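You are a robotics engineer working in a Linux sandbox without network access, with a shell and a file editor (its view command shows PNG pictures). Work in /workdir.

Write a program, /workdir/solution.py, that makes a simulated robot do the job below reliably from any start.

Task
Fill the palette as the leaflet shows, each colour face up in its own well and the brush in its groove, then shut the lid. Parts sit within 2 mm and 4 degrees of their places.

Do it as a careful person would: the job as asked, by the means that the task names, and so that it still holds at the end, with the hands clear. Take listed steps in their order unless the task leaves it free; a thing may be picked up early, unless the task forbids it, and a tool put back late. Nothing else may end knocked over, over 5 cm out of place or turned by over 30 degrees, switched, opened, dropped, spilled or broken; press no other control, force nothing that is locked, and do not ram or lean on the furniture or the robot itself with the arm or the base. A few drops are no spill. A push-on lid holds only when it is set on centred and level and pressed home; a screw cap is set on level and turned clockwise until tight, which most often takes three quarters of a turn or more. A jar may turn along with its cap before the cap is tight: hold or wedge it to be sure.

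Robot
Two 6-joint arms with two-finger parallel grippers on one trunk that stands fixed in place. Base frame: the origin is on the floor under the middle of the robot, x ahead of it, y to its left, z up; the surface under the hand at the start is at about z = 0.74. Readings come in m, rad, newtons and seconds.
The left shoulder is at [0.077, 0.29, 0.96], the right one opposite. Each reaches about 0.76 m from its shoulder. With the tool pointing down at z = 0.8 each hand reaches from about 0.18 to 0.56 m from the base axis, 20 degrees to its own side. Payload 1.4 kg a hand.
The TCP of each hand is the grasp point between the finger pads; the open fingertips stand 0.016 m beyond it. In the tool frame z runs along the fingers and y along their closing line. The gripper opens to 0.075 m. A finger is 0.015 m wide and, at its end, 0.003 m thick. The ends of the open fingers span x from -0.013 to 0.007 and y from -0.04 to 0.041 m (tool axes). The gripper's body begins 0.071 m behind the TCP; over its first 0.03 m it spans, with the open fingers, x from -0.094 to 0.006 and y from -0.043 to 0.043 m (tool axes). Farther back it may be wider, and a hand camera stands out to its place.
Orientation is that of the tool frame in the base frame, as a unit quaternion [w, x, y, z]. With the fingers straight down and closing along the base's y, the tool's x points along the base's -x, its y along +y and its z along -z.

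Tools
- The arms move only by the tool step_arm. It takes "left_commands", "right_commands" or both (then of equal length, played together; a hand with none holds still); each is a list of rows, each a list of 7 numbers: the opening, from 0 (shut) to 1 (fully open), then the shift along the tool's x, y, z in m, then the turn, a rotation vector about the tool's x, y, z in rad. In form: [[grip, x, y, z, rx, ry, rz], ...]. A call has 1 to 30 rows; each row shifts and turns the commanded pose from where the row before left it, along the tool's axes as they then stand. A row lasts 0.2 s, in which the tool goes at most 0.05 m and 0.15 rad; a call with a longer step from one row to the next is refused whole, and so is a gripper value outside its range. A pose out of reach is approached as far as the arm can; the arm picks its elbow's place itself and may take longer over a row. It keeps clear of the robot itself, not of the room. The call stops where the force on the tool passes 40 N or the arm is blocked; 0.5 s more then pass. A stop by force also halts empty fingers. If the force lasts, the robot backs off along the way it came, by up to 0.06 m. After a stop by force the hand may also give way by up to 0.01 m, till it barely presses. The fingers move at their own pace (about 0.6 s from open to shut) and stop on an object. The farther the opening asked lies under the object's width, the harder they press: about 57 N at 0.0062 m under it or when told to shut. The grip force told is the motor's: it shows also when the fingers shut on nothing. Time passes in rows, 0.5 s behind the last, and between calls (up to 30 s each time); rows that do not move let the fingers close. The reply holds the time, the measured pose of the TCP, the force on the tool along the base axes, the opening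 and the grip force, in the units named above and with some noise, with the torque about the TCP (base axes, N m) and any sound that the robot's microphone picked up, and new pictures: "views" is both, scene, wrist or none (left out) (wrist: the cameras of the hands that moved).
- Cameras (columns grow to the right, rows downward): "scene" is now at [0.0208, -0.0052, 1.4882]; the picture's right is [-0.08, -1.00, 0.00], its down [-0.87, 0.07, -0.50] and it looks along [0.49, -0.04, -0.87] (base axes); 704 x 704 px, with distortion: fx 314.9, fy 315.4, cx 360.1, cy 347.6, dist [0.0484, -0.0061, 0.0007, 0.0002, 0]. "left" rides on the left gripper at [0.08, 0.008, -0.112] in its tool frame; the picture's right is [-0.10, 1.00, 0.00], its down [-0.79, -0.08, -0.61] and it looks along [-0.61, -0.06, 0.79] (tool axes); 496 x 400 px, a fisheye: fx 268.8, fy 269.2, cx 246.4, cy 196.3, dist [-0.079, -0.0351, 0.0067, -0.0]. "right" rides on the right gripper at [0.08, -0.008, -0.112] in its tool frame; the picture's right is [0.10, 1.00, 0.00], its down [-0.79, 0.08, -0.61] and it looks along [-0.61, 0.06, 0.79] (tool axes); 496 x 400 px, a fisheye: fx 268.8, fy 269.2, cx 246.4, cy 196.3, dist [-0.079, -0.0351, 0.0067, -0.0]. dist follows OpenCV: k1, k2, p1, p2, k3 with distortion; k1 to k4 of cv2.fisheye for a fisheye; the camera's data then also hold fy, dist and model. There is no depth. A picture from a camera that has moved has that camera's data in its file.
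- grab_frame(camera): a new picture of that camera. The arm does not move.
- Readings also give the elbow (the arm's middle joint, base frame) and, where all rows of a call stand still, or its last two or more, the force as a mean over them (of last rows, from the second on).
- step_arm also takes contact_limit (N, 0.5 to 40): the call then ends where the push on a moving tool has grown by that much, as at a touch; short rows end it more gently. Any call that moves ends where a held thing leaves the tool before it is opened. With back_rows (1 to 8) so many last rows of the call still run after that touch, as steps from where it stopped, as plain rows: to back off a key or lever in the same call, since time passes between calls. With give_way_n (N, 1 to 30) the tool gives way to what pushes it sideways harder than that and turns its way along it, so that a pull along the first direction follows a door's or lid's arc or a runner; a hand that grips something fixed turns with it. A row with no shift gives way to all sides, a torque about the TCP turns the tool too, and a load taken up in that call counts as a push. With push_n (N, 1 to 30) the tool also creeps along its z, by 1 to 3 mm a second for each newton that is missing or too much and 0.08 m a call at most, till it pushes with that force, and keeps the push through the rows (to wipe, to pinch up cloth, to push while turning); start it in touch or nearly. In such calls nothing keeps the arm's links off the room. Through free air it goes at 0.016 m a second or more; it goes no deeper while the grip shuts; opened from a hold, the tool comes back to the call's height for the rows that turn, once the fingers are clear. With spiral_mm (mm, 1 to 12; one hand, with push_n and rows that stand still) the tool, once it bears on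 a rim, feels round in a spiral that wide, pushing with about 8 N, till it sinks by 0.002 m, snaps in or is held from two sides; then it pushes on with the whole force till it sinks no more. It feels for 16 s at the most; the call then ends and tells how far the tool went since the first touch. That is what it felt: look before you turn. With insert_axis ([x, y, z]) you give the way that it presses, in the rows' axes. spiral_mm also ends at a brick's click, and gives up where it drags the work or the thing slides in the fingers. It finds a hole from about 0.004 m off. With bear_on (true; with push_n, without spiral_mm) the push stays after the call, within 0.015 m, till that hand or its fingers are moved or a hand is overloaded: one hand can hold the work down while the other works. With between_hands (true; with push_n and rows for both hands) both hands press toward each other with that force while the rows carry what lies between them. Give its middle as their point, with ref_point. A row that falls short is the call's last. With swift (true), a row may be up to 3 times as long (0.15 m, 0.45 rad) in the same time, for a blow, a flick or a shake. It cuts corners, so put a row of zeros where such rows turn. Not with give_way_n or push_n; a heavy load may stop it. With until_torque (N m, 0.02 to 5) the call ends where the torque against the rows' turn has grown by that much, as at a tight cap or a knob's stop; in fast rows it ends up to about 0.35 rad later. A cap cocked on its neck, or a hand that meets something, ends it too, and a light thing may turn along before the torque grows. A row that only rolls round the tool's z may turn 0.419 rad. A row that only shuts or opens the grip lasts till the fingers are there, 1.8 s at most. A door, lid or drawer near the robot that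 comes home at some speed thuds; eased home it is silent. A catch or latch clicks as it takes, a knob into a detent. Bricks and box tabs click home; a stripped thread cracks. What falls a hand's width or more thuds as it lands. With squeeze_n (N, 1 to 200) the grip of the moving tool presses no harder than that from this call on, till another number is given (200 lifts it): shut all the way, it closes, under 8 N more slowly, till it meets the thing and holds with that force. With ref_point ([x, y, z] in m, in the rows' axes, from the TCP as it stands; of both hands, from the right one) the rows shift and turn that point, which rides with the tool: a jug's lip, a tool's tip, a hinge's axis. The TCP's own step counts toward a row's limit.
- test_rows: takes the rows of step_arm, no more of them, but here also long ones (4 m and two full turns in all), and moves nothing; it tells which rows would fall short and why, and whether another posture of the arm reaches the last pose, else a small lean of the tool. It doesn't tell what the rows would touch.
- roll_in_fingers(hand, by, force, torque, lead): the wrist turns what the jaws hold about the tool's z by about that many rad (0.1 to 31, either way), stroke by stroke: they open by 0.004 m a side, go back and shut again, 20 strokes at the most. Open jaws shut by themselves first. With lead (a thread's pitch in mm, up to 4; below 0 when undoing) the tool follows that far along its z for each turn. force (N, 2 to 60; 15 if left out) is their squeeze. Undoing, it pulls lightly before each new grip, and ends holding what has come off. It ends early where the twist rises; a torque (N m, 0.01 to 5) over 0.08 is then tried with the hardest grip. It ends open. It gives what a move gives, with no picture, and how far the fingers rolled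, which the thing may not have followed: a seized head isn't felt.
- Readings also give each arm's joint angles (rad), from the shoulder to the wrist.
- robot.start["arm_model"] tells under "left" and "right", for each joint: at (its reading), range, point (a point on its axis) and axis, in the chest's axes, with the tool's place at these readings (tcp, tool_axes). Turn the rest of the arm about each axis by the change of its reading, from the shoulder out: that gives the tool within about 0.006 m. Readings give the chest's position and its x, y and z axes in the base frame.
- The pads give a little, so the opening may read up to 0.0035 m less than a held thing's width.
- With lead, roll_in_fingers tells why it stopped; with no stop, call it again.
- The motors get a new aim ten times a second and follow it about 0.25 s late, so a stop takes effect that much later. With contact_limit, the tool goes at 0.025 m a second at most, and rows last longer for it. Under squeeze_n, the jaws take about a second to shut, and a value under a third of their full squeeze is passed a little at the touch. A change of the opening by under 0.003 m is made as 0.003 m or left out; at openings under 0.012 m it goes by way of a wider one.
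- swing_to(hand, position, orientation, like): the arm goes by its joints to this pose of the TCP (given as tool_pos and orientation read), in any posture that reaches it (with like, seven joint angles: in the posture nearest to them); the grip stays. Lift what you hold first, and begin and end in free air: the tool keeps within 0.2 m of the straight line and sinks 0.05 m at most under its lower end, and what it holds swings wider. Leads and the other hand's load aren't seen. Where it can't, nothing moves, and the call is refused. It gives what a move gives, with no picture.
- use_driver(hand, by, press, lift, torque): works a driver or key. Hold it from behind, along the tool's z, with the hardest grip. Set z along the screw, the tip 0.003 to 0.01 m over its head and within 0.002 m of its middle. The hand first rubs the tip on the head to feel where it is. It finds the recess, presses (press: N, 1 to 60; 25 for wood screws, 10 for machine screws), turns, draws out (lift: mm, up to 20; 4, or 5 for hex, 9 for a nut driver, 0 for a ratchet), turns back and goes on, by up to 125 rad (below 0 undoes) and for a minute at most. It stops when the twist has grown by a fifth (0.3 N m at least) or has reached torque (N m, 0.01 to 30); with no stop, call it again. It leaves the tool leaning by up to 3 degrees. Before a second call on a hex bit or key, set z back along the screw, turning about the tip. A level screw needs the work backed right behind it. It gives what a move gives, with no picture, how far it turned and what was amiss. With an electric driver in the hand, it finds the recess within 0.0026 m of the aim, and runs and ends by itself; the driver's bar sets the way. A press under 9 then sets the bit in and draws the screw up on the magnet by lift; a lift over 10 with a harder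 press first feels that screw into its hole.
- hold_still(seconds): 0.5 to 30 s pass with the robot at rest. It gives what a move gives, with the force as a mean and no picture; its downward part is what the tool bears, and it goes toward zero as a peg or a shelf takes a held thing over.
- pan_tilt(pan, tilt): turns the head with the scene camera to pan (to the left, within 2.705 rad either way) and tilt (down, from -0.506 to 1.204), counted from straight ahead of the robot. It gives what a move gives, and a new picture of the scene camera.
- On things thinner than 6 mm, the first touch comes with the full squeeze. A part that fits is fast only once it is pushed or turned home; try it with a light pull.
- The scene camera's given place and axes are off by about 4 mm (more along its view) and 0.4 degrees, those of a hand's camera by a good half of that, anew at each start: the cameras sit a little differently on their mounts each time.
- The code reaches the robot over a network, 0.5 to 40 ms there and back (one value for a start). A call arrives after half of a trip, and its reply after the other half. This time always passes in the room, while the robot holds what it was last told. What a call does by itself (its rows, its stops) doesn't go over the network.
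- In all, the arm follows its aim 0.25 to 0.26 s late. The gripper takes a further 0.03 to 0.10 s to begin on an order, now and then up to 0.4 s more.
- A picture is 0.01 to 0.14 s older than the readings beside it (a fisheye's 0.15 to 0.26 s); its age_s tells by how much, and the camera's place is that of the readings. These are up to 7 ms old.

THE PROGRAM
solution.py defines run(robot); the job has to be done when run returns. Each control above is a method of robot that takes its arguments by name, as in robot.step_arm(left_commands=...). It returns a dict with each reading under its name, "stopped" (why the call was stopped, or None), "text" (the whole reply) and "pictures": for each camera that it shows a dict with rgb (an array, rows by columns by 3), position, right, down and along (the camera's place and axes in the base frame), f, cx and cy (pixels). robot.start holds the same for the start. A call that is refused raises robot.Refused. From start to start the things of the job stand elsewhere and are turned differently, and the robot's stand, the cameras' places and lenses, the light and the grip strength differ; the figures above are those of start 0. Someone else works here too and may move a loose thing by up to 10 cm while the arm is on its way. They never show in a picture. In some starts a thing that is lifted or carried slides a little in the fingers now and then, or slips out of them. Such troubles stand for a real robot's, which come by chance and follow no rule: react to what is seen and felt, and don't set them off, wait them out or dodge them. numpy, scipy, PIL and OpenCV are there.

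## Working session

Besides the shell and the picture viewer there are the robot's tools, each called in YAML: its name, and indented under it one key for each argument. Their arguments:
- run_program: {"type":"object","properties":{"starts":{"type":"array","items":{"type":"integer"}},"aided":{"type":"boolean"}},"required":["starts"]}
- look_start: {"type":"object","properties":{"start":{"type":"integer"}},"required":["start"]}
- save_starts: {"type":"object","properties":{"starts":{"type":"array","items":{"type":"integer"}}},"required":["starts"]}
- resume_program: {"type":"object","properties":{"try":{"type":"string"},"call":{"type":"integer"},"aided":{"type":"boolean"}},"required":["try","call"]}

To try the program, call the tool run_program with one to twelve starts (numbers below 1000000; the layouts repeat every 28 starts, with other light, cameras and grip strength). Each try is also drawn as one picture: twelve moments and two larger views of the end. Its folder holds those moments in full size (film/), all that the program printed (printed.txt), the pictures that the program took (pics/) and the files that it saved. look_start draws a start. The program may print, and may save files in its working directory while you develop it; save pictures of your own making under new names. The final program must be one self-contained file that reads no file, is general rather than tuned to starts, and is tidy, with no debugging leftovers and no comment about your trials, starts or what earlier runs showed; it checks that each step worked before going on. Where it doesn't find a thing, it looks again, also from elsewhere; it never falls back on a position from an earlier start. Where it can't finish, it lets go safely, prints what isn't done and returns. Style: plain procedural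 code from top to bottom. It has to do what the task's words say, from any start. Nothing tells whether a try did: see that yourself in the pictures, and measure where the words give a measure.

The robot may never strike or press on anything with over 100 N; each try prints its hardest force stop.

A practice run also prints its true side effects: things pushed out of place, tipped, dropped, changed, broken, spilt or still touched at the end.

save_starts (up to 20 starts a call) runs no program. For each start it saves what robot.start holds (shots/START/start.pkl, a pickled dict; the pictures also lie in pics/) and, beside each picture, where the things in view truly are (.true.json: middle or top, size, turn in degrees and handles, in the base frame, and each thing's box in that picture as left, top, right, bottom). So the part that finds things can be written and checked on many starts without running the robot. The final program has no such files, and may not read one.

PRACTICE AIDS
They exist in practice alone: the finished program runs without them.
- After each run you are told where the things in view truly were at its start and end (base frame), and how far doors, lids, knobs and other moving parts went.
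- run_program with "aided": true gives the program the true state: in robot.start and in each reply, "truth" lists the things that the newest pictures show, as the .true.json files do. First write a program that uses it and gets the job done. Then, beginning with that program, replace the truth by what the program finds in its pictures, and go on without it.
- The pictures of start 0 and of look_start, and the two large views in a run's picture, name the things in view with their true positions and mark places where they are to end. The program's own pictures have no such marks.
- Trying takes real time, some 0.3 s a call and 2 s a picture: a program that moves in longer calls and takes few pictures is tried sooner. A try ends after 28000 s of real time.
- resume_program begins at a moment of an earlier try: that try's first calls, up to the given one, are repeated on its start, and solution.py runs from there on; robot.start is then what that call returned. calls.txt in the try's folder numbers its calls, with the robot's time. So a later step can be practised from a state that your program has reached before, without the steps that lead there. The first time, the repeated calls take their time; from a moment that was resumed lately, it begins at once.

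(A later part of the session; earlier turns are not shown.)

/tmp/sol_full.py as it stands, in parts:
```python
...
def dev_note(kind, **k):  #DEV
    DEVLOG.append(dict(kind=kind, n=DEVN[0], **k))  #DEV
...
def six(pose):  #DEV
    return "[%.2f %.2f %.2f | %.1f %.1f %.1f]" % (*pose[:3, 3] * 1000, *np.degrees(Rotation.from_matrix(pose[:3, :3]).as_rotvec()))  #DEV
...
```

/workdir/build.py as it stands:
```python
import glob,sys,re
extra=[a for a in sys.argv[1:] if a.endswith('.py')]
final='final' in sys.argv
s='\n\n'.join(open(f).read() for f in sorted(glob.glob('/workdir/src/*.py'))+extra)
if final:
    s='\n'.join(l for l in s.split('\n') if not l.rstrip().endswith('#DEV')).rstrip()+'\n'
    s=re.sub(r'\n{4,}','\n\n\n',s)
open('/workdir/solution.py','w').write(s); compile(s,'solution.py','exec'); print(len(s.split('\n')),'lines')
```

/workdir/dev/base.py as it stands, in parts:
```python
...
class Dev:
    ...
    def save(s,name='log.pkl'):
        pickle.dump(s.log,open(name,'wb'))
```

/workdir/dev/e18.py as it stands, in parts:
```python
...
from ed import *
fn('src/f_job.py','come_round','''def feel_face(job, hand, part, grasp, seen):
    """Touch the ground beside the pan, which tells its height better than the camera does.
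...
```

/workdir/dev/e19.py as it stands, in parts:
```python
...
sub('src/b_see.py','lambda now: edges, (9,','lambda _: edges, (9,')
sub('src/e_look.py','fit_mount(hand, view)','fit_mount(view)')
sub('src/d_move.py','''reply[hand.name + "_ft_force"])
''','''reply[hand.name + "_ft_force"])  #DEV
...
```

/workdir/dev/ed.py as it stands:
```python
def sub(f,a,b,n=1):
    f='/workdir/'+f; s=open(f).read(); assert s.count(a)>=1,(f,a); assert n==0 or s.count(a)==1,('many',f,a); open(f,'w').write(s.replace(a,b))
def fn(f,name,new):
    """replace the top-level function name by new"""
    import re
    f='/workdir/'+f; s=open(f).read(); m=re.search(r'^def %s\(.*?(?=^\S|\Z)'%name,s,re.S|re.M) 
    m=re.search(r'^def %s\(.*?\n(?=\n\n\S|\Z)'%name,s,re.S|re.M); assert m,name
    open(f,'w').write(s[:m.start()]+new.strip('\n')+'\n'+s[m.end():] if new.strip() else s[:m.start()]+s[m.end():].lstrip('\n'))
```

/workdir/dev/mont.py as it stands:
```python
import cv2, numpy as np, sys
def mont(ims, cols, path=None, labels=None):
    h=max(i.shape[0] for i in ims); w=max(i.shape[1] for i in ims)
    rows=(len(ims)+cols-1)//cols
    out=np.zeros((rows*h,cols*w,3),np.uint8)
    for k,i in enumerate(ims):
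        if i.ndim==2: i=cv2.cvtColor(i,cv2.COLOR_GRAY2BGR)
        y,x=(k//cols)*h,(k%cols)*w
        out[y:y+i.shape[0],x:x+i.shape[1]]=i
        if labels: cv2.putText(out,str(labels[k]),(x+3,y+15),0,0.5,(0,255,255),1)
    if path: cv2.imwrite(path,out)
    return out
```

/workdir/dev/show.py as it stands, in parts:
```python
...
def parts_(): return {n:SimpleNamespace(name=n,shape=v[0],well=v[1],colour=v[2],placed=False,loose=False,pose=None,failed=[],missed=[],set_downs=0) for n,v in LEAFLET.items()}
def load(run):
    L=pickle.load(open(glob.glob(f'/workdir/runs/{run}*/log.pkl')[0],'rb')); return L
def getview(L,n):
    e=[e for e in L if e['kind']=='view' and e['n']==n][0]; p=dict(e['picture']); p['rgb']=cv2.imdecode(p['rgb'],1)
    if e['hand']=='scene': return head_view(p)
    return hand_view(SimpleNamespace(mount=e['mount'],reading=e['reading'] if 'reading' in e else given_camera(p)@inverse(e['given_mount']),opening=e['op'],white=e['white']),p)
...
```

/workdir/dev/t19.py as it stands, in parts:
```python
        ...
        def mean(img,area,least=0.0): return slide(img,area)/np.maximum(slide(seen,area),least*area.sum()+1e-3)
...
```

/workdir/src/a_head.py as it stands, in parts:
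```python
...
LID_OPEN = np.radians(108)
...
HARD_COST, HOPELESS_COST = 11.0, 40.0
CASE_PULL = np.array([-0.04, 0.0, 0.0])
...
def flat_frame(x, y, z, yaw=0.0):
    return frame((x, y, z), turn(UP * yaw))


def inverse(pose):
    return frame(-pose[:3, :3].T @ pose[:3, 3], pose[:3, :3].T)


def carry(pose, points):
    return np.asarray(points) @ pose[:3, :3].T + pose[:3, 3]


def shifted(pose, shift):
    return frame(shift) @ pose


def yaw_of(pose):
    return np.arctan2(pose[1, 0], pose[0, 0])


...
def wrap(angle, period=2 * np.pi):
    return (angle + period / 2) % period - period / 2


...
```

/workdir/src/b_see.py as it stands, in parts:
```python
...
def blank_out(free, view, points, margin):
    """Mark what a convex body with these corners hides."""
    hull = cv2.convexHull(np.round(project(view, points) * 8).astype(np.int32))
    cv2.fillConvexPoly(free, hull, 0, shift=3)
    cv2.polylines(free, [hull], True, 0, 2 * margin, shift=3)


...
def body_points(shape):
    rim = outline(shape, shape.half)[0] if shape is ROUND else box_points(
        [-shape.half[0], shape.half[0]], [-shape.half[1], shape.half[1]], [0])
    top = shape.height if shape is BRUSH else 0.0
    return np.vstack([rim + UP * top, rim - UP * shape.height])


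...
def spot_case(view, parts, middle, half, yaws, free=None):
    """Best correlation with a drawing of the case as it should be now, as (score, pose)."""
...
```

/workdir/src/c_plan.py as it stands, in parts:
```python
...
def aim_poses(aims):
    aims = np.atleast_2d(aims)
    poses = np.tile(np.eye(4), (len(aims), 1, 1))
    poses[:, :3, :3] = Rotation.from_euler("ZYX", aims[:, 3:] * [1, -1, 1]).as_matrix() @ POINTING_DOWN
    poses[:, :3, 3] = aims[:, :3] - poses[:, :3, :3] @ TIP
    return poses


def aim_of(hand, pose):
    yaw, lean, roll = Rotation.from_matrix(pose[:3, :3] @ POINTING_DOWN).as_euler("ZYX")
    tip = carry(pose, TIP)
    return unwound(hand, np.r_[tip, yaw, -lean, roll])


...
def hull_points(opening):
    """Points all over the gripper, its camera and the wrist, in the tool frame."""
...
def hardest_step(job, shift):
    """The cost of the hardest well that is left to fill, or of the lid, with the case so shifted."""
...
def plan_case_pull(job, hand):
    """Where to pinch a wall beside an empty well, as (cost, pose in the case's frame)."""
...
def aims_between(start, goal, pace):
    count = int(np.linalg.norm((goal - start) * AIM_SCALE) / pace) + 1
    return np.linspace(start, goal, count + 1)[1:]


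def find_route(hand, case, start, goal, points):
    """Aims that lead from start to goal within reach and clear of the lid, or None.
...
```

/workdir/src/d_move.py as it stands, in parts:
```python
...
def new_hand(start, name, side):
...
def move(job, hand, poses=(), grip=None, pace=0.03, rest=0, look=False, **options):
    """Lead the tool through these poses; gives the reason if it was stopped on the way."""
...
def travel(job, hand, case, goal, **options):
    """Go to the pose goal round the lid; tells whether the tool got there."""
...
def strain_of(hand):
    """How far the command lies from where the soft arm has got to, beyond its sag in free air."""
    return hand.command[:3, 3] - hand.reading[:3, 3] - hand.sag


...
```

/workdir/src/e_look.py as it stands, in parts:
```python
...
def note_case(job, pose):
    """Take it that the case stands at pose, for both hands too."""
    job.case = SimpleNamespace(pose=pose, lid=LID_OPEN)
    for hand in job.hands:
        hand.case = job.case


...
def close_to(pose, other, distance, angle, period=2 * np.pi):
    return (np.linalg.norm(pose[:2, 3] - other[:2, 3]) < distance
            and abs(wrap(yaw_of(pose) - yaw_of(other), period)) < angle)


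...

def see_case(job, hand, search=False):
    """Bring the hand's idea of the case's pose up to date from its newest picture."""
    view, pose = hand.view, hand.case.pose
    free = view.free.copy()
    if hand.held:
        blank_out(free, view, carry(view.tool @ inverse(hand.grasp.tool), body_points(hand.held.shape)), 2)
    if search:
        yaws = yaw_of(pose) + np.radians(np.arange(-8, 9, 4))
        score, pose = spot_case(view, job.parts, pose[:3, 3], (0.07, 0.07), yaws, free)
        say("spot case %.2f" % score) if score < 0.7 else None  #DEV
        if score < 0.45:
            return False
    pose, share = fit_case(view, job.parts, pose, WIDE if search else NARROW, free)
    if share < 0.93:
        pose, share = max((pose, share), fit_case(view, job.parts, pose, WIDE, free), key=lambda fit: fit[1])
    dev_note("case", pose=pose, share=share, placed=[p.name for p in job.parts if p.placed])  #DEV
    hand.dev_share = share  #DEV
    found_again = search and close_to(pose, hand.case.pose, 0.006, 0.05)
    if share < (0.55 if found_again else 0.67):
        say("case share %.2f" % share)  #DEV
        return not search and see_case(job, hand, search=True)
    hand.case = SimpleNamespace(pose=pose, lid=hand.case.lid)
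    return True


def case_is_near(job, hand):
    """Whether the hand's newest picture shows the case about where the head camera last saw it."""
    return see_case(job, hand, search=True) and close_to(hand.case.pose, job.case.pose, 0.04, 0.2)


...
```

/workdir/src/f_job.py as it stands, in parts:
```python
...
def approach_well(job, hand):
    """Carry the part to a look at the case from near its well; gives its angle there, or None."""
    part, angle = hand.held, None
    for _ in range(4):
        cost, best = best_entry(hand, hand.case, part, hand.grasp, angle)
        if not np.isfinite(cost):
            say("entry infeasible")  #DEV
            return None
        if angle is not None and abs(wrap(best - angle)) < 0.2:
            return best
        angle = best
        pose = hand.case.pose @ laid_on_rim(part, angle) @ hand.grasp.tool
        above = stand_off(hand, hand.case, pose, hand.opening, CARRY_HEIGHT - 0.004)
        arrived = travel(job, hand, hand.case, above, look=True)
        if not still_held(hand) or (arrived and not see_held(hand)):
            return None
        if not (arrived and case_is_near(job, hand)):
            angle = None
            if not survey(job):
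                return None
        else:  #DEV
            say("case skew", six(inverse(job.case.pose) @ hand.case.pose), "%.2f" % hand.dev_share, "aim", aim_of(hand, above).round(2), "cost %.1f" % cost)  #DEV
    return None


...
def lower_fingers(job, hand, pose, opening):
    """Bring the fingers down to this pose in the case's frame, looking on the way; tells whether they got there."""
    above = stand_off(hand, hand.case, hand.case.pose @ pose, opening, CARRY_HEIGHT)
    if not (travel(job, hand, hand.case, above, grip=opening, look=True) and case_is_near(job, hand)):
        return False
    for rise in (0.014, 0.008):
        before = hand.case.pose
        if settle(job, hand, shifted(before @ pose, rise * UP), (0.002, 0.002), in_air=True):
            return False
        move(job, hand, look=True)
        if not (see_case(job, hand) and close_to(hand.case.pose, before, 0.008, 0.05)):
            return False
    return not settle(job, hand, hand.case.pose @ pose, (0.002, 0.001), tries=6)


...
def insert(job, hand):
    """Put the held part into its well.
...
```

```bash
cd /workdir
cp -r src old/src_033
cat > dev/t_moved.py <<'E'
import sys; sys.path.insert(0,'/workdir/dev')
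from show import *
say=lambda *a:None
rng=np.random.default_rng(int(sys.argv[1]))
for s in range(int(sys.argv[1]),28,2):
    st=pickle.load(open(f'shots/{s}/start.pkl','rb'))
    t=json.load(open(glob.glob(f'shots/{s}/pics/*scene*.true.json')[0])); t=t['things'] if isinstance(t,dict) else t
    c=[x for x in t if x['name']=='palette case'][0]
    out=[]
    for k in range(4):
        a=k*np.pi/2+rng.uniform(-.7,.7); d=rng.uniform(.07,.1)
        pose=flat_frame(c['centre'][0]+d*np.cos(a),c['centre'][1]+d*np.sin(a),.751,np.radians(c['yaw']+rng.uniform(-20,20)))
        job=SimpleNamespace(hands=[new_hand(st,'left',1),new_hand(st,'right',-1)],parts=list(parts_().values()),case=SimpleNamespace(pose=pose,lid=LID_OPEN),pulled=False)
        txt='(%.2f %.2f %d)'%(*pose[:2,3],np.degrees(yaw_of(pose)))
        for n in range(6):
            cost=hardest_step(job,np.zeros(3)); txt+=' %.0f'%cost
            if cost>HOPELESS_COST or (cost>HARD_COST and not job.pulled and hardest_step(job,CASE_PULL)<.8*cost):
                if not np.isfinite(min(plan_case_pull(job,h)[0] for h in job.hands)): txt+=' NOPULL'; break
                job.case=SimpleNamespace(pose=shifted(job.case.pose,CASE_PULL),lid=LID_OPEN); job.pulled=True
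            else: break
        out.append(txt)
    print(s,' | '.join(out),flush=True)
E
(OMP_NUM_THREADS=1 python dev/t_moved.py 0 > /tmp/m0.txt 2>&1 & OMP_NUM_THREADS=1 python dev/t_moved.py 1 > /tmp/m1.txt 2>&1; wait); sort -n /tmp/m0.txt /tmp/m1.txt; grep -hE " spot [a-z]+ 0\.[0-5]" runs/033*/dev.txt | head; grep -h " skew" runs/033*/dev.txt | grep -v case | awk '{gsub(/\[/,""); if ($3*$3+$4*$4>400) print}' | head
```

```text
0 (0.53 -0.01 -59) 9 | (0.51 0.05 -24) 15 10 | (0.36 -0.03 -39) 4 | (0.51 -0.10 -60) 11
1 (0.56 -0.01 -99) 18 12 | (0.42 0.05 -88) 6 | (0.39 -0.05 -83) 5 | (0.41 -0.09 -83) 5
2 (0.54 0.04 6) 18 12 | (0.52 0.10 -1) 12 9 | (0.40 0.03 -21) 5 | (0.43 -0.07 2) 5
3 (0.58 0.08 14) inf 14 | (0.49 0.17 18) 8 | (0.42 0.13 32) 7 | (0.46 0.02 41) 7
4 (0.63 -0.07 -62) inf 18 | (0.49 -0.01 -75) 9 | (0.47 -0.10 -96) 7 | (0.58 -0.16 -89) 17 11
5 (0.49 -0.07 -140) 8 | (0.44 -0.05 -123) 5 | (0.34 -0.13 -137) 4 | (0.45 -0.21 -125) 4
6 (0.55 0.07 -60) 11 7 | (0.47 0.16 -85) 6 | (0.37 0.06 -82) 4 | (0.49 0.01 -73) 8
7 (0.55 -0.07 -86) 17 11 | (0.53 0.06 -70) 10 | (0.40 -0.02 -71) 5 | (0.48 -0.10 -74) 9
8 (0.55 -0.02 -5) inf 20 | (0.50 0.12 -34) 11 7 | (0.39 0.05 -18) 5 | (0.50 -0.04 -34) 6
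9 (0.61 -0.14 -135) 23 13 | (0.49 -0.02 -130) 6 | (0.46 -0.06 -128) 5 | (0.57 -0.18 -144) 13 8
10 (0.55 0.01 -15) inf 20 | (0.47 0.10 7) 8 | (0.39 0.06 -4) 5 | (0.43 -0.06 18) 7
11 (0.61 0.04 -35) inf inf 16 | (0.51 0.15 -49) 8 | (0.46 0.10 -28) 9 | (0.59 0.00 -41) inf 12
12 (0.61 -0.02 -23) inf inf 19 | (0.52 0.08 -3) 14 9 | (0.44 -0.06 -12) 6 | (0.51 -0.10 -11) 13 5
13 (0.66 -0.02 179) inf inf inf 17 | (0.64 0.01 -167) inf inf 24 | (0.50 -0.10 -177) 9 | (0.55 -0.15 164) 11 9
14 (0.54 -0.04 -106) 11 8 | (0.41 0.04 -105) 6 | (0.37 -0.08 -134) 4 | (0.50 -0.11 -96) 8
15 (0.51 -0.13 -156) 9 | (0.48 -0.09 -177) 9 | (0.37 -0.18 -174) 6 | (0.40 -0.22 -173) 5
16 (0.52 0.01 24) 15 9 | (0.39 0.14 -1) 7 | (0.34 0.02 0) 5 | (0.43 -0.02 26) 7
17 (0.58 -0.16 168) 13 10 | (0.47 -0.03 170) 9 | (0.42 -0.16 -174) 6 | (0.48 -0.20 160) 7
18 (0.54 -0.12 -133) 10 | (0.53 0.00 -157) 12 8 | (0.39 -0.10 -120) 4 | (0.42 -0.15 -155) 5
19 (0.56 0.08 -140) 10 | (0.54 0.09 -120) 13 10 | (0.43 0.01 -135) 4 | (0.49 -0.06 -132) 6
20 (0.50 -0.05 -80) 12 8 | (0.41 0.05 -109) 6 | (0.35 -0.07 -114) 4 | (0.39 -0.11 -96) 4
21 (0.61 0.06 -14) inf inf 17 | (0.53 0.13 -29) 15 11 | (0.45 0.09 -32) 7 | (0.49 -0.03 -20) 8
22 (0.58 0.03 -22) inf inf 15 | (0.51 0.08 -8) 13 9 | (0.44 -0.06 -11) 6 | (0.52 -0.10 -28) 8
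23 (0.53 0.04 -48) 10 | (0.43 0.06 -43) 4 | (0.38 -0.04 -76) 5 | (0.46 -0.10 -74) 7
24 (0.55 0.04 -31) inf 13 | (0.42 0.13 0) 7 | (0.39 0.11 -29) 5 | (0.47 -0.02 -4) 12 6
25 (0.63 -0.03 -68) inf 20 | (0.50 0.05 -74) 8 | (0.47 -0.08 -68) 8 | (0.57 -0.10 -50) 14 10
26 (0.60 -0.08 -89) inf 19 | (0.59 -0.05 -106) 17 12 | (0.44 -0.12 -92) 6 | (0.52 -0.20 -89) 9
27 (0.49 0.01 -25) 8 | (0.37 0.12 3) 6 | (0.32 0.03 -14) 5 | (0.39 -0.04 2) 5
#158 spot case 0.55
#163 spot case 0.55
#13 spot cost 0.5 0.0 0.0 right
#32 spot cost 0.5 0.0 0.0 right
#87 spot cost 0.5 0.0 0.0 right
#129 spot teal 0.50
#174 spot case 0.50
#86 spot cost 0.5 0.0 0.0 left
#70 spot cost 0.5 0.0 0.0 right
#152 spot case 0.47
#115 skew 15.69 25.39 -1.35 | 3.8 2.4 -4.3] aim  0.28 -0.11  0.79 -2.62  0.26  0.  ]
#141 skew 11.04 28.13 1.17 | 2.1 2.8 0.1] aim  0.29 -0.11  0.79 -2.88  0.09  0.  ]
#13 skew 21.35 19.89 -0.53 | 0.3 -0.7 0.0] aim  0.48  0.18  0.79 -0.   -0.    0.  ]
#10 skew 32.04 8.03 2.89 | 0.7 -0.2 0.0] aim 0.47 0.07 0.79 0.52 0.52 0.  ]
```

```bash
cd /workdir; for d in runs/02[4578]_start* runs/033_start*; do grep -E " skew| spot (purple|red|orange|pink|brown|blue|teal|green|yellow|cream|brush)" $d/dev.txt | grep -v case | awk -v d=$d '{l=$0; gsub(/\[/,""); if (($2=="skew" && $3*$3+$4*$4>600) || ($2=="spot" && $4<0.45)) print d, substr(l,1,50)}' | head -3; done; grep -E "^#(9|1[0-9]) (head|spot p|==)" runs/033_start218/dev.txt runs/033_start222/dev.txt | cut -c1-120
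```

```text
runs/024_start114 #72 skew [44.18 14.27 0.97 | -2.6 2.8 0.0] aim [ 0
runs/024_start115 #35 skew [-28.58 15.81 1.21 | 1.4 1.2 0.0] aim [ 0
runs/024_start116 #68 skew [42.49 12.20 -9.89 | -2.4 1.7 -0.0] aim [
runs/024_start127 #22 skew [-23.27 28.77 0.00 | 1.5 -0.5 0.0] aim [ 
runs/024_start127 #98 skew [-36.97 -4.49 -10.70 | -1.4 5.3 -0.0] aim
runs/024_start129 #84 spot pink 0.01
runs/024_start129 #148 spot teal 0.28
runs/025_start141 #47 skew [12.85 -22.15 0.26 | 0.8 2.1 -0.0] aim [ 
runs/025_start144 #13 skew [20.62 14.41 -1.81 | -0.6 1.9 0.0] aim [0
runs/025_start145 #45 spot pink 0.28
runs/025_start145 #54 spot pink 0.19
runs/027_start145 #47 spot pink 0.00
runs/027_start145 #49 spot pink 0.34
runs/027_start158 #62 skew [3.44 54.83 -0.88 | -0.6 0.4 -0.0] aim [0
runs/027_start178 #162 spot cream 0.44
runs/027_start178 #176 spot cream 0.25
runs/027_start178 #179 spot cream 0.21
runs/027_start180 #63 skew [36.66 -33.58 1.44 | 0.6 -0.9 0.0] aim [ 
runs/027_start180 #103 spot brown 0.13
runs/027_start180 #105 spot brown 0.25
runs/028_start171 #77 skew [-13.21 -47.77 -1.27 | 2.0 2.3 0.0] aim [
runs/028_start193 #52 skew [48.86 -25.20 -6.55 | -1.2 1.9 0.0] aim [
runs/033_start212 #115 skew [15.69 25.39 -1.35 | 3.8 2.4 -4.3] aim [
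runs/033_start212 #141 skew [11.04 28.13 1.17 | 2.1 2.8 0.1] aim [ 0
runs/033_start218 #13 skew [21.35 19.89 -0.53 | 0.3 -0.7 0.0] aim [ 
runs/033_start222 #10 skew [32.04 8.03 2.89 | 0.7 -0.2 0.0] aim [0.4
runs/033_start218/dev.txt:#12 head purple 0.96 [0.48 0.17]
runs/033_start218/dev.txt:#12 == purple left turn 0.0 lean 0 stop [9.5 0.5 3.1]
runs/033_start218/dev.txt:#13 spot purple 0.98
runs/033_start218/dev.txt:#19 head purple 1.04 [ 0.335 -0.122]
runs/033_start218/dev.txt:#19 == purple right turn 0.0 lean 30  [4.8 0.  3.1]
runs/033_start222/dev.txt:#9 head purple 0.94 [0.474 0.068]
runs/033_start222/dev.txt:#9 == purple right turn 0.0 lean 30  [4.2 0.1 2.5]
runs/033_start222/dev.txt:#10 spot purple 0.97
```

```bash
cd /workdir
cat > dev/t_watch.py <<'E'
import sys,re; sys.path.insert(0,'/workdir/dev')
from show import *
rng=np.random.default_rng(0); R=[]
for s in eval(sys.argv[1]):
    L=load(f'033_start{s}'); m=re.findall(r'-?\d+\.\d*',open(f'runs/033_start{s}/dev.txt').readline().split('at')[1])
    pose=flat_frame(float(m[0]),float(m[1]),.751,np.radians(float(m[2]))); P=parts_(); placed=[]
    for e in L:
        if e['kind']=='case': placed=e['placed']
        if e['kind']=='view' and e['hand']!='scene' and e['n']%3==0 and len(placed)<11:
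            for p in P.values(): p.placed=p.name in placed
            v=getview(L,e['n']); t=time.time()
            sc,seen=spot_case(v,list(P.values()),pose[:3,3],(.13,.13),yaw_of(pose)+np.radians(np.arange(-30,31,6)))
            d=np.linalg.norm(seen[:2,3]-pose[:2,3]) if seen is not None else 0
            R.append((s,e['n'],sc,d,abs(wrap(yaw_of(seen)-yaw_of(pose))) if seen is not None else 0,np.linalg.norm(v.tool[:2,3]-pose[:2,3]),time.time()-t))
np.save(sys.argv[2],R)
E
(OMP_NUM_THREADS=1 python dev/t_watch.py "[212,213,214,215,216]" /tmp/w0 & OMP_NUM_THREADS=1 python dev/t_watch.py "[219,220,221,222,223]" /tmp/w1; wait); python - <<'E'
import numpy as np
np.set_printoptions(suppress=True,linewidth=200,precision=2)
R=np.vstack([np.load('/tmp/w0.npy'),np.load('/tmp/w1.npy')]); off=(R[:,3]>.035)|(R[:,4]>.2)
print(len(R),'time',R[:,6].mean()); W=R[off]; print(W[np.argsort(-W[:,2])][:6,:6])
for a,b in ((0,.12),(.12,.2),(.2,.3)):
    k=(R[:,5]>a)&(R[:,5]<=b); print(a,b,k.sum(),'right place',(~off[k]).mean().round(2),'score pct',np.percentile(R[k&~off,2],[2,10,50]),'dmax',R[k&~off,3].max().round(3))
E
```

```text
545 time 0.311657677659201
[[223.     6.     0.69   0.04   0.     0.31]
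 [215.    45.     0.67   0.01   0.21   0.16]
 [215.    48.     0.65   0.01   0.21   0.16]
 [220.    39.     0.6    0.01   0.21   0.25]
 [213.   180.     0.59   0.06   0.1    0.32]
 [220.    36.     0.57   0.01   0.21   0.25]]
0 0.12 285 right place 0.98 score pct [0.42 0.55 0.72] dmax 0.026
0.12 0.2 41 right place 0.63 score pct [0.33 0.38 0.59] dmax 0.026
0.2 0.3 134 right place 0.37 score pct [0.41 0.52 0.7 ] dmax 0.035
```

```bash
cd /workdir; python - <<'E'
import sys; sys.path.insert(0,'dev')
from ed import *
fn('src/d_move.py','travel','''def travel(job, hand, case, goal, watch=False, **options):
    """Go to the pose goal round the lid; tells whether the tool got there.

    With watch, the hand looks at the case on the last stretch, and stops if it has been moved.
    """
    points = hull_points(max(hand.opening, options.get("grip", 0)))
    if hand.held:
        points = np.vstack([points, carry(inverse(hand.grasp.tool), body_points(hand.held.shape))])
    route = find_route(hand, case, aim_of(hand, hand.command), aim_of(hand, goal), points)
    if route is None:
        say("NO ROUTE", aim_of(hand, hand.command).round(3), aim_of(hand, goal).round(3))  #DEV
        return False
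    dev_note("route", route=route)  #DEV
    pace = 0.022 if hand.held else 0.032
    aims = np.vstack([aims_between(a, b, pace) for a, b in zip(route, route[1:])])
    halts = [len(aims) - rows for rows in (6, 4, 2) if watch and len(aims) > rows + 1]
    *watched, last = np.split(aim_poses(aims), halts)
    for leg in watched:
        if move(job, hand, leg, pace=0.04, **{**options, "look": True}) or case_has_moved(job, hand):
            return False
    stopped = move(job, hand, last, pace=0.04, **options)
    hand.sag = hand.sag + strain_of(hand)
    return not stopped
''')
sub('src/e_look.py','''def see_case(job, hand, search=False):
    """Bring the hand's idea of the case's pose up to date from its newest picture."""
    view, pose = hand.view, hand.case.pose
    free = view.free.copy()
    if hand.held:
        blank_out(free, view, carry(view.tool @ inverse(hand.grasp.tool), body_points(hand.held.shape)), 2)
''','''def free_of_held(hand):
    """What of the hand's newest picture is hidden neither by the gripper nor by the part that it holds."""
    view, free = hand.view, hand.view.free.copy()
    if hand.held:
        blank_out(free, view, carry(view.tool @ inverse(hand.grasp.tool), body_points(hand.held.shape)), 2)
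    return free


def see_case(job, hand, search=False):
    """Bring the hand's idea of the case's pose up to date from its newest picture."""
    view, pose, free = hand.view, hand.case.pose, free_of_held(hand)
''')
fn('src/e_look.py','case_is_near','''def case_has_moved(job, hand):
    """Whether the hand's newest picture clearly shows the case at a new place, which is then noted."""
    def spot(distance, degrees):
        yaws = yaw_of(job.case.pose) + np.radians(np.arange(-degrees, degrees + 1, 6))
        return spot_case(hand.view, job.parts, job.case.pose[:3, 3], (distance, distance), yaws, free_of_held(hand))

    score, pose = spot(0.13, 30)
    moved = score > max(0.55, spot(0.03, 12)[0] + 0.12)
    say("watch %.2f %.2f" % (score, spot(0.03, 12)[0]), *(["MOVED", pose[:2, 3].round(3), np.degrees(yaw_of(pose)).round()] if moved else []))  #DEV
    if moved:
        note_case(job, pose)
    return moved


def case_is_near(job, hand):
    """Whether the hand's newest picture shows the case about where the head camera last saw it."""
    if see_case(job, hand, search=True) and close_to(hand.case.pose, job.case.pose, 0.04, 0.2):
        return True
    case_has_moved(job, hand)
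    return False
''')
sub('src/f_job.py','arrived = travel(job, hand, hand.case, above, look=True)','arrived = travel(job, hand, hand.case, above, watch=True, look=True)')
sub('src/f_job.py','if not (travel(job, hand, hand.case, above, grip=opening, look=True) and case_is_near(job, hand)):','if not (travel(job, hand, hand.case, above, watch=True, grip=opening, look=True) and case_is_near(job, hand)):')
E
cat > dev/fake_move.py <<'E'
# practice only: makes the program believe that the case stands up to 10 cm from where it is, as if it had been moved
_travel = travel
FAKE = SimpleNamespace(rng=None, armed=True, count=0)
def travel(job, hand, case, goal, watch=False, **options):
    ok = _travel(job, hand, case, goal, watch, **options)
    return ok
def fake(job):
    if FAKE.rng is None: FAKE.rng = np.random.default_rng(int(job.case.pose[0, 3] * 1e4))
    a, d = FAKE.rng.uniform(0, 2 * np.pi), FAKE.rng.uniform(0.05, 0.1)
    p = job.case.pose
    note_case(job, flat_frame(p[0, 3] + d * np.cos(a), p[1, 3] + d * np.sin(a), p[2, 3], yaw_of(p) + FAKE.rng.uniform(-0.3, 0.3)))
    say("FAKE truth", p[:2, 3].round(3), np.degrees(yaw_of(p)).round(), "offset in case", six(inverse(p) @ job.case.pose))
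_insert = insert
def insert(job, hand):
    if not hasattr(hand.held, "faked"):
        hand.held.faked = True
        fake(job)
    _insert(job, hand)
_transfer = transfer
def transfer(job, part, search):
    FAKE.count += 1
    if FAKE.count > 9: raise KeyboardInterrupt
    _transfer(job, part, search)
    job.robot.grab_frame(camera="scene")
_run2 = run
def run(robot):
    try: _run2(robot)
    except KeyboardInterrupt: pass
E
python build.py dev/fake_move.py
```

```text
1905 lines
```

run_program:
  starts: [212,214,219,216]
  aided: true

```text
start 212: the program ran to its end; ended at 1450 s after 1063 calls; force stops 0; side effects: none; picture: runs/034_start212/film.png
truly, at the start (base frame, m): palette case middle [0.428, 0.06, 0.745], turned 9.0 degrees; round colour pan middle [0.434, 0.389, 0.748], turned -88.0 degrees; round colour pan middle [0.49, -0.179, 0.748], turned -83.0 degrees; round colour pan middle [0.504, 0.323, 0.748], turned -88.0 degrees; round colour pan middle [0.438, 0.253, 0.748], turned -88.0 degrees; round colour pan middle [0.436, 0.321, 0.748], turned -88.0 degrees; round colour pan middle [0.502, 0.391, 0.748], turned -88.0 degrees; round colour pan middle [0.482, -0.113, 0.748], turned -83.0 degrees; round colour pan middle [0.506, 0.255, 0.748], turned -88.0 degrees; oblong powder pan middle [0.435, -0.29, 0.748], turned -83.0 degrees; oblong powder pan middle [0.501, -0.266, 0.748], turned -83.0 degrees; double-ended brush middle [0.417, -0.163, 0.756], turned -83.0 degrees; face cloth middle [0.496, 0.566, 0.758], its own corners [[0.594, 0.654, 0.756], [0.405, 0.655, 0.747], [0.396, 0.503, 0.747], [0.594, 0.476, 0.751]], 39% lying open; face cloth tray middle [0.495, 0.565, 0.76], turned -90.0 degrees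; pan and brush tray middle [0.459, -0.201, 0.748], turned -83.0 degrees; pressed pan tray middle [0.47, 0.322, 0.745], turned -88.0 degrees
truly, at the end (base frame, m): palette case middle [0.575, -0.003, 0.745], turned -83.0 degrees; round colour pan middle [0.434, 0.389, 0.748], turned -88.0 degrees; round colour pan middle [0.492, -0.18, 0.748], turned -84.0 degrees; round colour pan middle [0.407, 0.002, 0.744], turned -78.0 degrees; round colour pan middle [0.614, -0.027, 0.75], turned 145.0 degrees; round colour pan middle [0.436, 0.321, 0.748], turned -88.0 degrees; round colour pan middle [0.502, 0.391, 0.748], turned -88.0 degrees; round colour pan middle [0.484, -0.113, 0.748], turned -84.0 degrees; round colour pan middle [0.505, 0.255, 0.748], turned -88.0 degrees; oblong powder pan middle [0.435, -0.29, 0.748], turned -83.0 degrees; oblong powder pan middle [0.502, -0.267, 0.748], turned -83.0 degrees; double-ended brush middle [0.419, -0.163, 0.756], turned -84.0 degrees; palette lid middle [0.573, -0.003, 0.759], turned to -0.0 degrees (shut 0.0, open 108.0); pan and brush tray middle [0.46, -0.202, 0.748], turned -83.0 degrees; pressed pan tray middle [0.47, 0.322, 0.745], turned -88.0 degrees
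truly, parts that move: palette lid turns from 0 (shut) to 108 (open) degrees: 108.7 at the start, -0 to 110 on the way, -0 at the end

start 214: the program ran to its end; ended at 697 s after 511 calls; force stops 0; side effects: none; picture: runs/034_start214/film.png
truly, at the start (base frame, m): palette case middle [0.471, -0.069, 0.745], turned -138.0 degrees; round colour pan middle [0.421, 0.243, 0.748], turned -87.0 degrees; round colour pan middle [0.504, -0.337, 0.748], turned -90.0 degrees; round colour pan middle [0.493, 0.179, 0.748], turned -87.0 degrees; round colour pan middle [0.429, 0.107, 0.748], turned -87.0 degrees; round colour pan middle [0.425, 0.175, 0.748], turned -87.0 degrees; round colour pan middle [0.489, 0.247, 0.748], turned -87.0 degrees; round colour pan middle [0.483, -0.272, 0.748], turned -132.0 degrees; round colour pan middle [0.497, 0.111, 0.748], turned -87.0 degrees; oblong powder pan middle [0.435, -0.44, 0.748], turned -90.0 degrees; oblong powder pan middle [0.504, -0.425, 0.748], turned -90.0 degrees; double-ended brush middle [0.434, -0.312, 0.756], turned -90.0 degrees; pressed pan tray middle [0.459, 0.177, 0.745], turned -87.0 degrees; palette lid middle [0.531, -0.138, 0.81], turned to 108.7 degrees (shut 0.0, open 108.0); pan and brush tray middle [0.47, -0.355, 0.748], turned -90.0 degrees; face cloth middle [0.496, 0.416, 0.758], its own corners [[0.594, 0.504, 0.756], [0.405, 0.505, 0.747], [0.396, 0.353, 0.747], [0.594, 0.326, 0.751]], 39% lying open
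truly, at the end (base frame, m): palette case middle [0.512, -0.073, 0.745], turned -120.0 degrees; round colour pan middle [0.587, -0.012, 0.75], turned -116.0 degrees; round colour pan middle [0.567, -0.047, 0.75], turned -109.0 degrees; round colour pan middle [0.547, -0.081, 0.75], turned -111.0 degrees; round colour pan middle [0.527, -0.116, 0.75], turned -112.0 degrees; round colour pan middle [0.553, 0.008, 0.75], turned -84.0 degrees; round colour pan middle [0.533, -0.027, 0.75], turned -97.0 degrees; round colour pan middle [0.513, -0.061, 0.75], turned 28.0 degrees; round colour pan middle [0.493, -0.096, 0.75], turned -121.0 degrees; oblong powder pan middle [0.435, -0.44, 0.748], turned -90.0 degrees; oblong powder pan middle [0.364, -0.005, 0.744], turned 99.0 degrees; double-ended brush middle [0.434, -0.312, 0.756], turned -90.0 degrees; palette lid middle [0.51, -0.072, 0.762], turned to 2.6 degrees (shut 0.0, open 108.0); pressed pan tray middle [0.459, 0.177, 0.745], turned -87.0 degrees; face cloth middle [0.496, 0.416, 0.758], its own corners [[0.594, 0.504, 0.756], [0.405, 0.505, 0.747], [0.396, 0.353, 0.747], [0.594, 0.326, 0.751]], 39% lying open; face cloth tray middle [0.495, 0.415, 0.76], turned -90.0 degrees
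truly, parts that move: palette lid turns from 0 (shut) to 108 (open) degrees: 108.7 at the start, 2.6 to 109 on the way, 2.6 at the end

start 219: the program ran to its end; ended at 624 s after 470 calls; force stops 0; side effects: none; picture: runs/034_start219/film.png
truly, at the start (base frame, m): palette case middle [0.461, -0.022, 0.745], turned -60.0 degrees; round colour pan middle [0.436, 0.298, 0.748], turned -90.0 degrees; round colour pan middle [0.504, -0.287, 0.748], turned -90.0 degrees; round colour pan middle [0.504, 0.23, 0.748], turned -90.0 degrees; round colour pan middle [0.436, 0.162, 0.748], turned -90.0 degrees; round colour pan middle [0.436, 0.23, 0.748], turned -90.0 degrees; round colour pan middle [0.504, 0.298, 0.748], turned -90.0 degrees; round colour pan middle [0.513, -0.199, 0.748], turned -45.0 degrees; round colour pan middle [0.504, 0.162, 0.748], turned -90.0 degrees; oblong powder pan middle [0.435, -0.39, 0.748], turned -90.0 degrees; oblong powder pan middle [0.504, -0.375, 0.748], turned -90.0 degrees; double-ended brush middle [0.434, -0.262, 0.756], turned -90.0 degrees; palette lid middle [0.54, 0.024, 0.81], turned to 108.7 degrees (shut 0.0, open 108.0); pressed pan tray middle [0.47, 0.23, 0.745], turned -90.0 degrees; pan and brush tray middle [0.47, -0.305, 0.748], turned -90.0 degrees; face cloth middle [0.496, 0.466, 0.758], its own corners [[0.594, 0.554, 0.756], [0.405, 0.555, 0.747], [0.396, 0.403, 0.747], [0.594, 0.376, 0.751]], 39% lying open
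truly, at the end (base frame, m): palette case middle [0.475, -0.022, 0.745], turned -69.0 degrees; round colour pan middle [0.475, 0.076, 0.75], turned 144.0 degrees; round colour pan middle [0.489, 0.038, 0.75], turned -69.0 degrees; round colour pan middle [0.503, 0.002, 0.75], turned -81.0 degrees; round colour pan middle [0.518, -0.036, 0.75], turned -96.0 degrees; round colour pan middle [0.436, 0.23, 0.748], turned -90.0 degrees; round colour pan middle [0.504, 0.298, 0.748], turned -90.0 degrees; round colour pan middle [0.466, -0.013, 0.75], turned -14.0 degrees; round colour pan middle [0.48, -0.05, 0.75], turned 176.0 degrees; oblong powder pan middle [0.435, -0.39, 0.748], turned -90.0 degrees; oblong powder pan middle [0.504, -0.375, 0.748], turned -90.0 degrees; double-ended brush middle [0.434, -0.262, 0.756], turned -90.0 degrees; palette lid middle [0.561, 0.012, 0.81], turned to 110.0 degrees (shut 0.0, open 108.0); pressed pan tray middle [0.47, 0.23, 0.745], turned -90.0 degrees; pan and brush tray middle [0.47, -0.305, 0.748], turned -90.0 degrees; face cloth middle [0.496, 0.466, 0.758], its own corners [[0.594, 0.554, 0.756], [0.405, 0.555, 0.747], [0.396, 0.403, 0.747], [0.594, 0.376, 0.751]], 39% lying open
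truly, parts that move: palette lid turns from 0 (shut) to 108 (open) degrees: 108.7 at the start, 108.7 to 110 on the way, 110 at the end

start 216: the program ran to its end; ended at 728 s after 554 calls; force stops 0; side effects: none; picture: runs/034_start216/film.png
truly, at the start (base frame, m): palette case middle [0.418, -0.029, 0.745], turned -99.0 degrees; round colour pan middle [0.415, 0.298, 0.748], turned -85.0 degrees; round colour pan middle [0.491, -0.299, 0.748], turned -92.0 degrees; round colour pan middle [0.488, 0.236, 0.748], turned -85.0 degrees; round colour pan middle [0.426, 0.163, 0.748], turned -85.0 degrees; round colour pan middle [0.42, 0.23, 0.748], turned -85.0 degrees; round colour pan middle [0.483, 0.304, 0.748], turned -85.0 degrees; round colour pan middle [0.493, -0.232, 0.748], turned -92.0 degrees; round colour pan middle [0.494, 0.168, 0.748], turned -85.0 degrees; oblong powder pan middle [0.418, -0.399, 0.748], turned -92.0 degrees; oblong powder pan middle [0.487, -0.387, 0.748], turned -92.0 degrees; double-ended brush middle [0.422, -0.271, 0.756], turned -92.0 degrees; pressed pan tray middle [0.454, 0.233, 0.745], turned -85.0 degrees; palette lid middle [0.508, -0.043, 0.81], turned to 108.7 degrees (shut 0.0, open 108.0); pan and brush tray middle [0.456, -0.315, 0.748], turned -92.0 degrees; face cloth middle [0.496, 0.466, 0.758], its own corners [[0.594, 0.554, 0.756], [0.405, 0.555, 0.747], [0.396, 0.403, 0.747], [0.594, 0.376, 0.751]], 39% lying open
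truly, at the end (base frame, m): palette case middle [0.419, -0.025, 0.745], turned -97.0 degrees; round colour pan middle [0.465, 0.062, 0.75], turned -91.0 degrees; round colour pan middle [0.461, 0.021, 0.75], turned -86.0 degrees; round colour pan middle [0.456, -0.019, 0.75], turned -87.0 degrees; round colour pan middle [0.45, -0.057, 0.75], turned -108.0 degrees; round colour pan middle [0.425, 0.066, 0.75], turned 180.0 degrees; round colour pan middle [0.421, 0.027, 0.75], turned 139.0 degrees; round colour pan middle [0.416, -0.013, 0.75], turned 15.0 degrees; round colour pan middle [0.41, -0.053, 0.75], turned 83.0 degrees; oblong powder pan middle [0.405, -0.107, 0.75], turned 83.0 degrees; double-ended brush middle [0.422, -0.271, 0.756], turned -92.0 degrees; palette lid middle [0.511, -0.036, 0.81], turned to 110.0 degrees (shut 0.0, open 108.0); pan and brush tray middle [0.456, -0.315, 0.748], turned -92.0 degrees; face cloth middle [0.496, 0.466, 0.758], its own corners [[0.594, 0.554, 0.756], [0.405, 0.555, 0.747], [0.396, 0.403, 0.747], [0.594, 0.376, 0.751]], 39% lying open; face cloth tray middle [0.495, 0.465, 0.76], turned -90.0 degrees; pressed pan tray middle [0.455, 0.233, 0.745], turned -85.0 degrees
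truly, parts that move: palette lid turns from 0 (shut) to 108 (open) degrees: 108.7 at the start, 108.7 to 110 on the way, 110 at the end
```

```bash
cd /workdir
python - <<'E'
import re
for s in (212,214,219,216):
    print('--',s); cur=None; n=0
    for l in open(f'runs/034_start{s}/dev.txt'):
        if 'FAKE' in l:
            n+=1; m=re.findall(r'\[([^\]]*)\]',l)[-1].split(); print(('\n' if n>1 else '')+l.split()[0],'off',m[0][:-3],m[1][:-3],m[-1],end=': '); cur=0
        elif cur is not None and cur<7 and re.search('watch|case at|NO ROUTE|infeas|  ! ',l):
            cur+=1; t=l.split(); print((t[2]+'/'+t[3]+('*' if 'MOVED' in l else '')) if 'watch' in l else ('HEAD' if 'case at' in l else ' '.join(t[1:3])),end=' ')
    print()
E
```

```text
-- 212
#13 off 88 1 7.6: 0.88/0.50* HEAD 0.87/0.85 0.87/0.88 0.85/0.87 0.83/0.82 0.83/0.82 
#34 off 50 60 -16.4: 0.33/0.33 0.38/0.34 0.31/0.28 0.32/0.28 HEAD 0.58/0.58 0.80/0.79 
-- 214
#14 off 57 74 -7.6: 0.69/0.20* HEAD 0.67/0.66 0.63/0.64 0.64/0.64 
#31 off 58 -63 11.7: 0.81/0.31* HEAD 0.83/0.82 0.83/0.82 0.83/0.82 
#48 off 55 -36 -7.9: 0.79/0.55* HEAD 0.76/0.76 0.78/0.79 0.82/0.82 
#65 off 42 -41 10.8: 0.74/0.34* HEAD 0.84/0.86 0.83/0.82 0.79/0.80 
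#83 off 63 -16 -9.1: 0.74/0.31* HEAD 0.84/0.84 0.81/0.80 0.82/0.81 
#100 off 18 52 1.0: NO ROUTE NO ROUTE HEAD 0.86/0.86 0.87/0.88 0.88/0.87 
#116 off -68 -32 8.0: 0.84/0.35* HEAD 0.88/0.88 0.84/0.84 0.80/0.81 
#133 off 27 -45 3.4: 0.79/0.29* HEAD 0.85/0.86 0.84/0.84 0.84/0.83 
#150 off -25 96 16.9: 0.89/0.16* NO ROUTE 0.85/0.84 0.50/0.50 0.41/0.28 0.52/0.20 HEAD 
-- 219
#20 off 13 -62 0.8: 0.75/0.25* HEAD 0.66/0.66 0.70/0.72 0.76/0.75 
#37 off -45 61 4.3: 0.36/0.13 0.46/0.22 0.52/0.22 0.63/0.23* NO ROUTE 0.57/0.57 0.55/0.55 
#58 off 68 -32 -11.9: 0.61/0.27* HEAD 0.81/0.83 0.86/0.86 0.84/0.84 
#75 off 33 -90 -9.8: 0.62/0.15* HEAD 0.40/0.40 0.56/0.54 0.64/0.66 
#100 off 50 -28 -13.9: 0.90/0.19* HEAD 0.87/0.87 0.86/0.89 0.85/0.88 
#118 off -35 51 5.5: entry infeasible HEAD 0.83/0.83 0.82/0.84 0.83/0.85 
-- 216
#13 off -62 72 16.0: 0.79/0.06* 0.79/0.80 0.79/0.80 0.79/0.81 
#30 off -63 13 -3.8: 0.69/0.47* 0.78/0.80 0.83/0.81 0.82/0.86 
#47 off -18 82 -13.0: 0.81/0.14* 0.87/0.86 0.87/0.84 0.83/0.86 
#64 off 5 52 -5.4: 0.72/0.30* 0.74/0.71 0.74/0.75 0.76/0.76 
#81 off -70 39 12.1: 0.76/0.20* 0.87/0.87 0.86/0.85 0.85/0.86 
#99 off 61 -33 5.4: 0.41/0.38 0.72/0.38* 0.82/0.83 0.86/0.84 0.85/0.84 
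#117 off -33 40 -9.8: 0.31/0.11 0.39/0.13 0.68/0.16* 0.43/0.44 0.62/0.62 0.82/0.86 
#136 off 54 35 15.6: 0.66/0.33* HEAD 0.39/0.39 0.40/0.40 0.46/0.49 
#153 off 88 -13 1.1: 0.44/0.32 0.40/0.24 0.39/0.30 0.40/0.40 HEAD 0.45/0.44 0.42/0.40 
```

```bash
cd /workdir; python - <<'E'
s=open('dev/t_watch.py').read()
s=s.replace("e['n']%3==0","e['n']>7 and np.linalg.norm(e['reading'][:2,3]-pose[:2,3])>.09")
s=s.replace("time.time()-t))","spot_case(v,list(P.values()),pose[:3,3],(.03,.03),yaw_of(pose)+np.radians(np.arange(-12,13,6)))[0]))")
open('dev/t_watch.py','w').write(s)
E
(OMP_NUM_THREADS=1 python dev/t_watch.py "[212,213,214,215,216]" /tmp/w0 & OMP_NUM_THREADS=1 python dev/t_watch.py "[219,220,221,222,223]" /tmp/w1; wait); python - <<'E'
import numpy as np
np.set_printoptions(suppress=True,linewidth=200,precision=2)
R=np.vstack([np.load('/tmp/w0.npy'),np.load('/tmp/w1.npy')]); m=R[:,2]-R[:,6]
print(len(R))
for lo,mg in ((.55,.12),(.45,.2),(.5,.2),(.4,.2),(.55,.2)):
    k=(R[:,2]>lo)&(m>mg); print(lo,mg,k.sum(),(k&(R[:,5]<.25)).sum())
k=(R[:,2]>.4)&(m>.15); print(R[k][:12])
E
```

```text
916
0.55 0.12 1 0
0.45 0.2 4 0
0.5 0.2 1 0
0.4 0.2 15 1
0.55 0.2 1 0
[[213.   107.     0.4    0.13   0.     0.23   0.22]
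 [213.   149.     0.41   0.07   0.     0.24   0.25]
 [213.   150.     0.45   0.06   0.     0.24   0.27]
 [213.   151.     0.43   0.06   0.     0.25   0.26]
 [213.   152.     0.43   0.06   0.     0.24   0.27]
 [213.   180.     0.59   0.06   0.1    0.32   0.37]
 [214.   133.     0.41   0.18   0.31   0.37   0.  ]
 [214.   134.     0.41   0.18   0.31   0.37   0.  ]
 [215.    57.     0.45   0.09   0.21   0.32   0.2 ]
 [215.    58.     0.4    0.18   0.31   0.32   0.15]
 [215.    60.     0.42   0.09   0.21   0.33   0.15]
 [215.    87.     0.4    0.13   0.52   0.23   0.  ]]
```

```bash
cd /workdir; python - <<'E'
import sys; sys.path.insert(0,'dev')
from ed import *
sub('src/e_look.py','max(0.55, spot(0.03, 12)[0] + 0.12)','max(0.5, spot(0.03, 12)[0] + 0.2)')
E
python build.py; cp -r src old/src_035
```

```text
1875 lines
```

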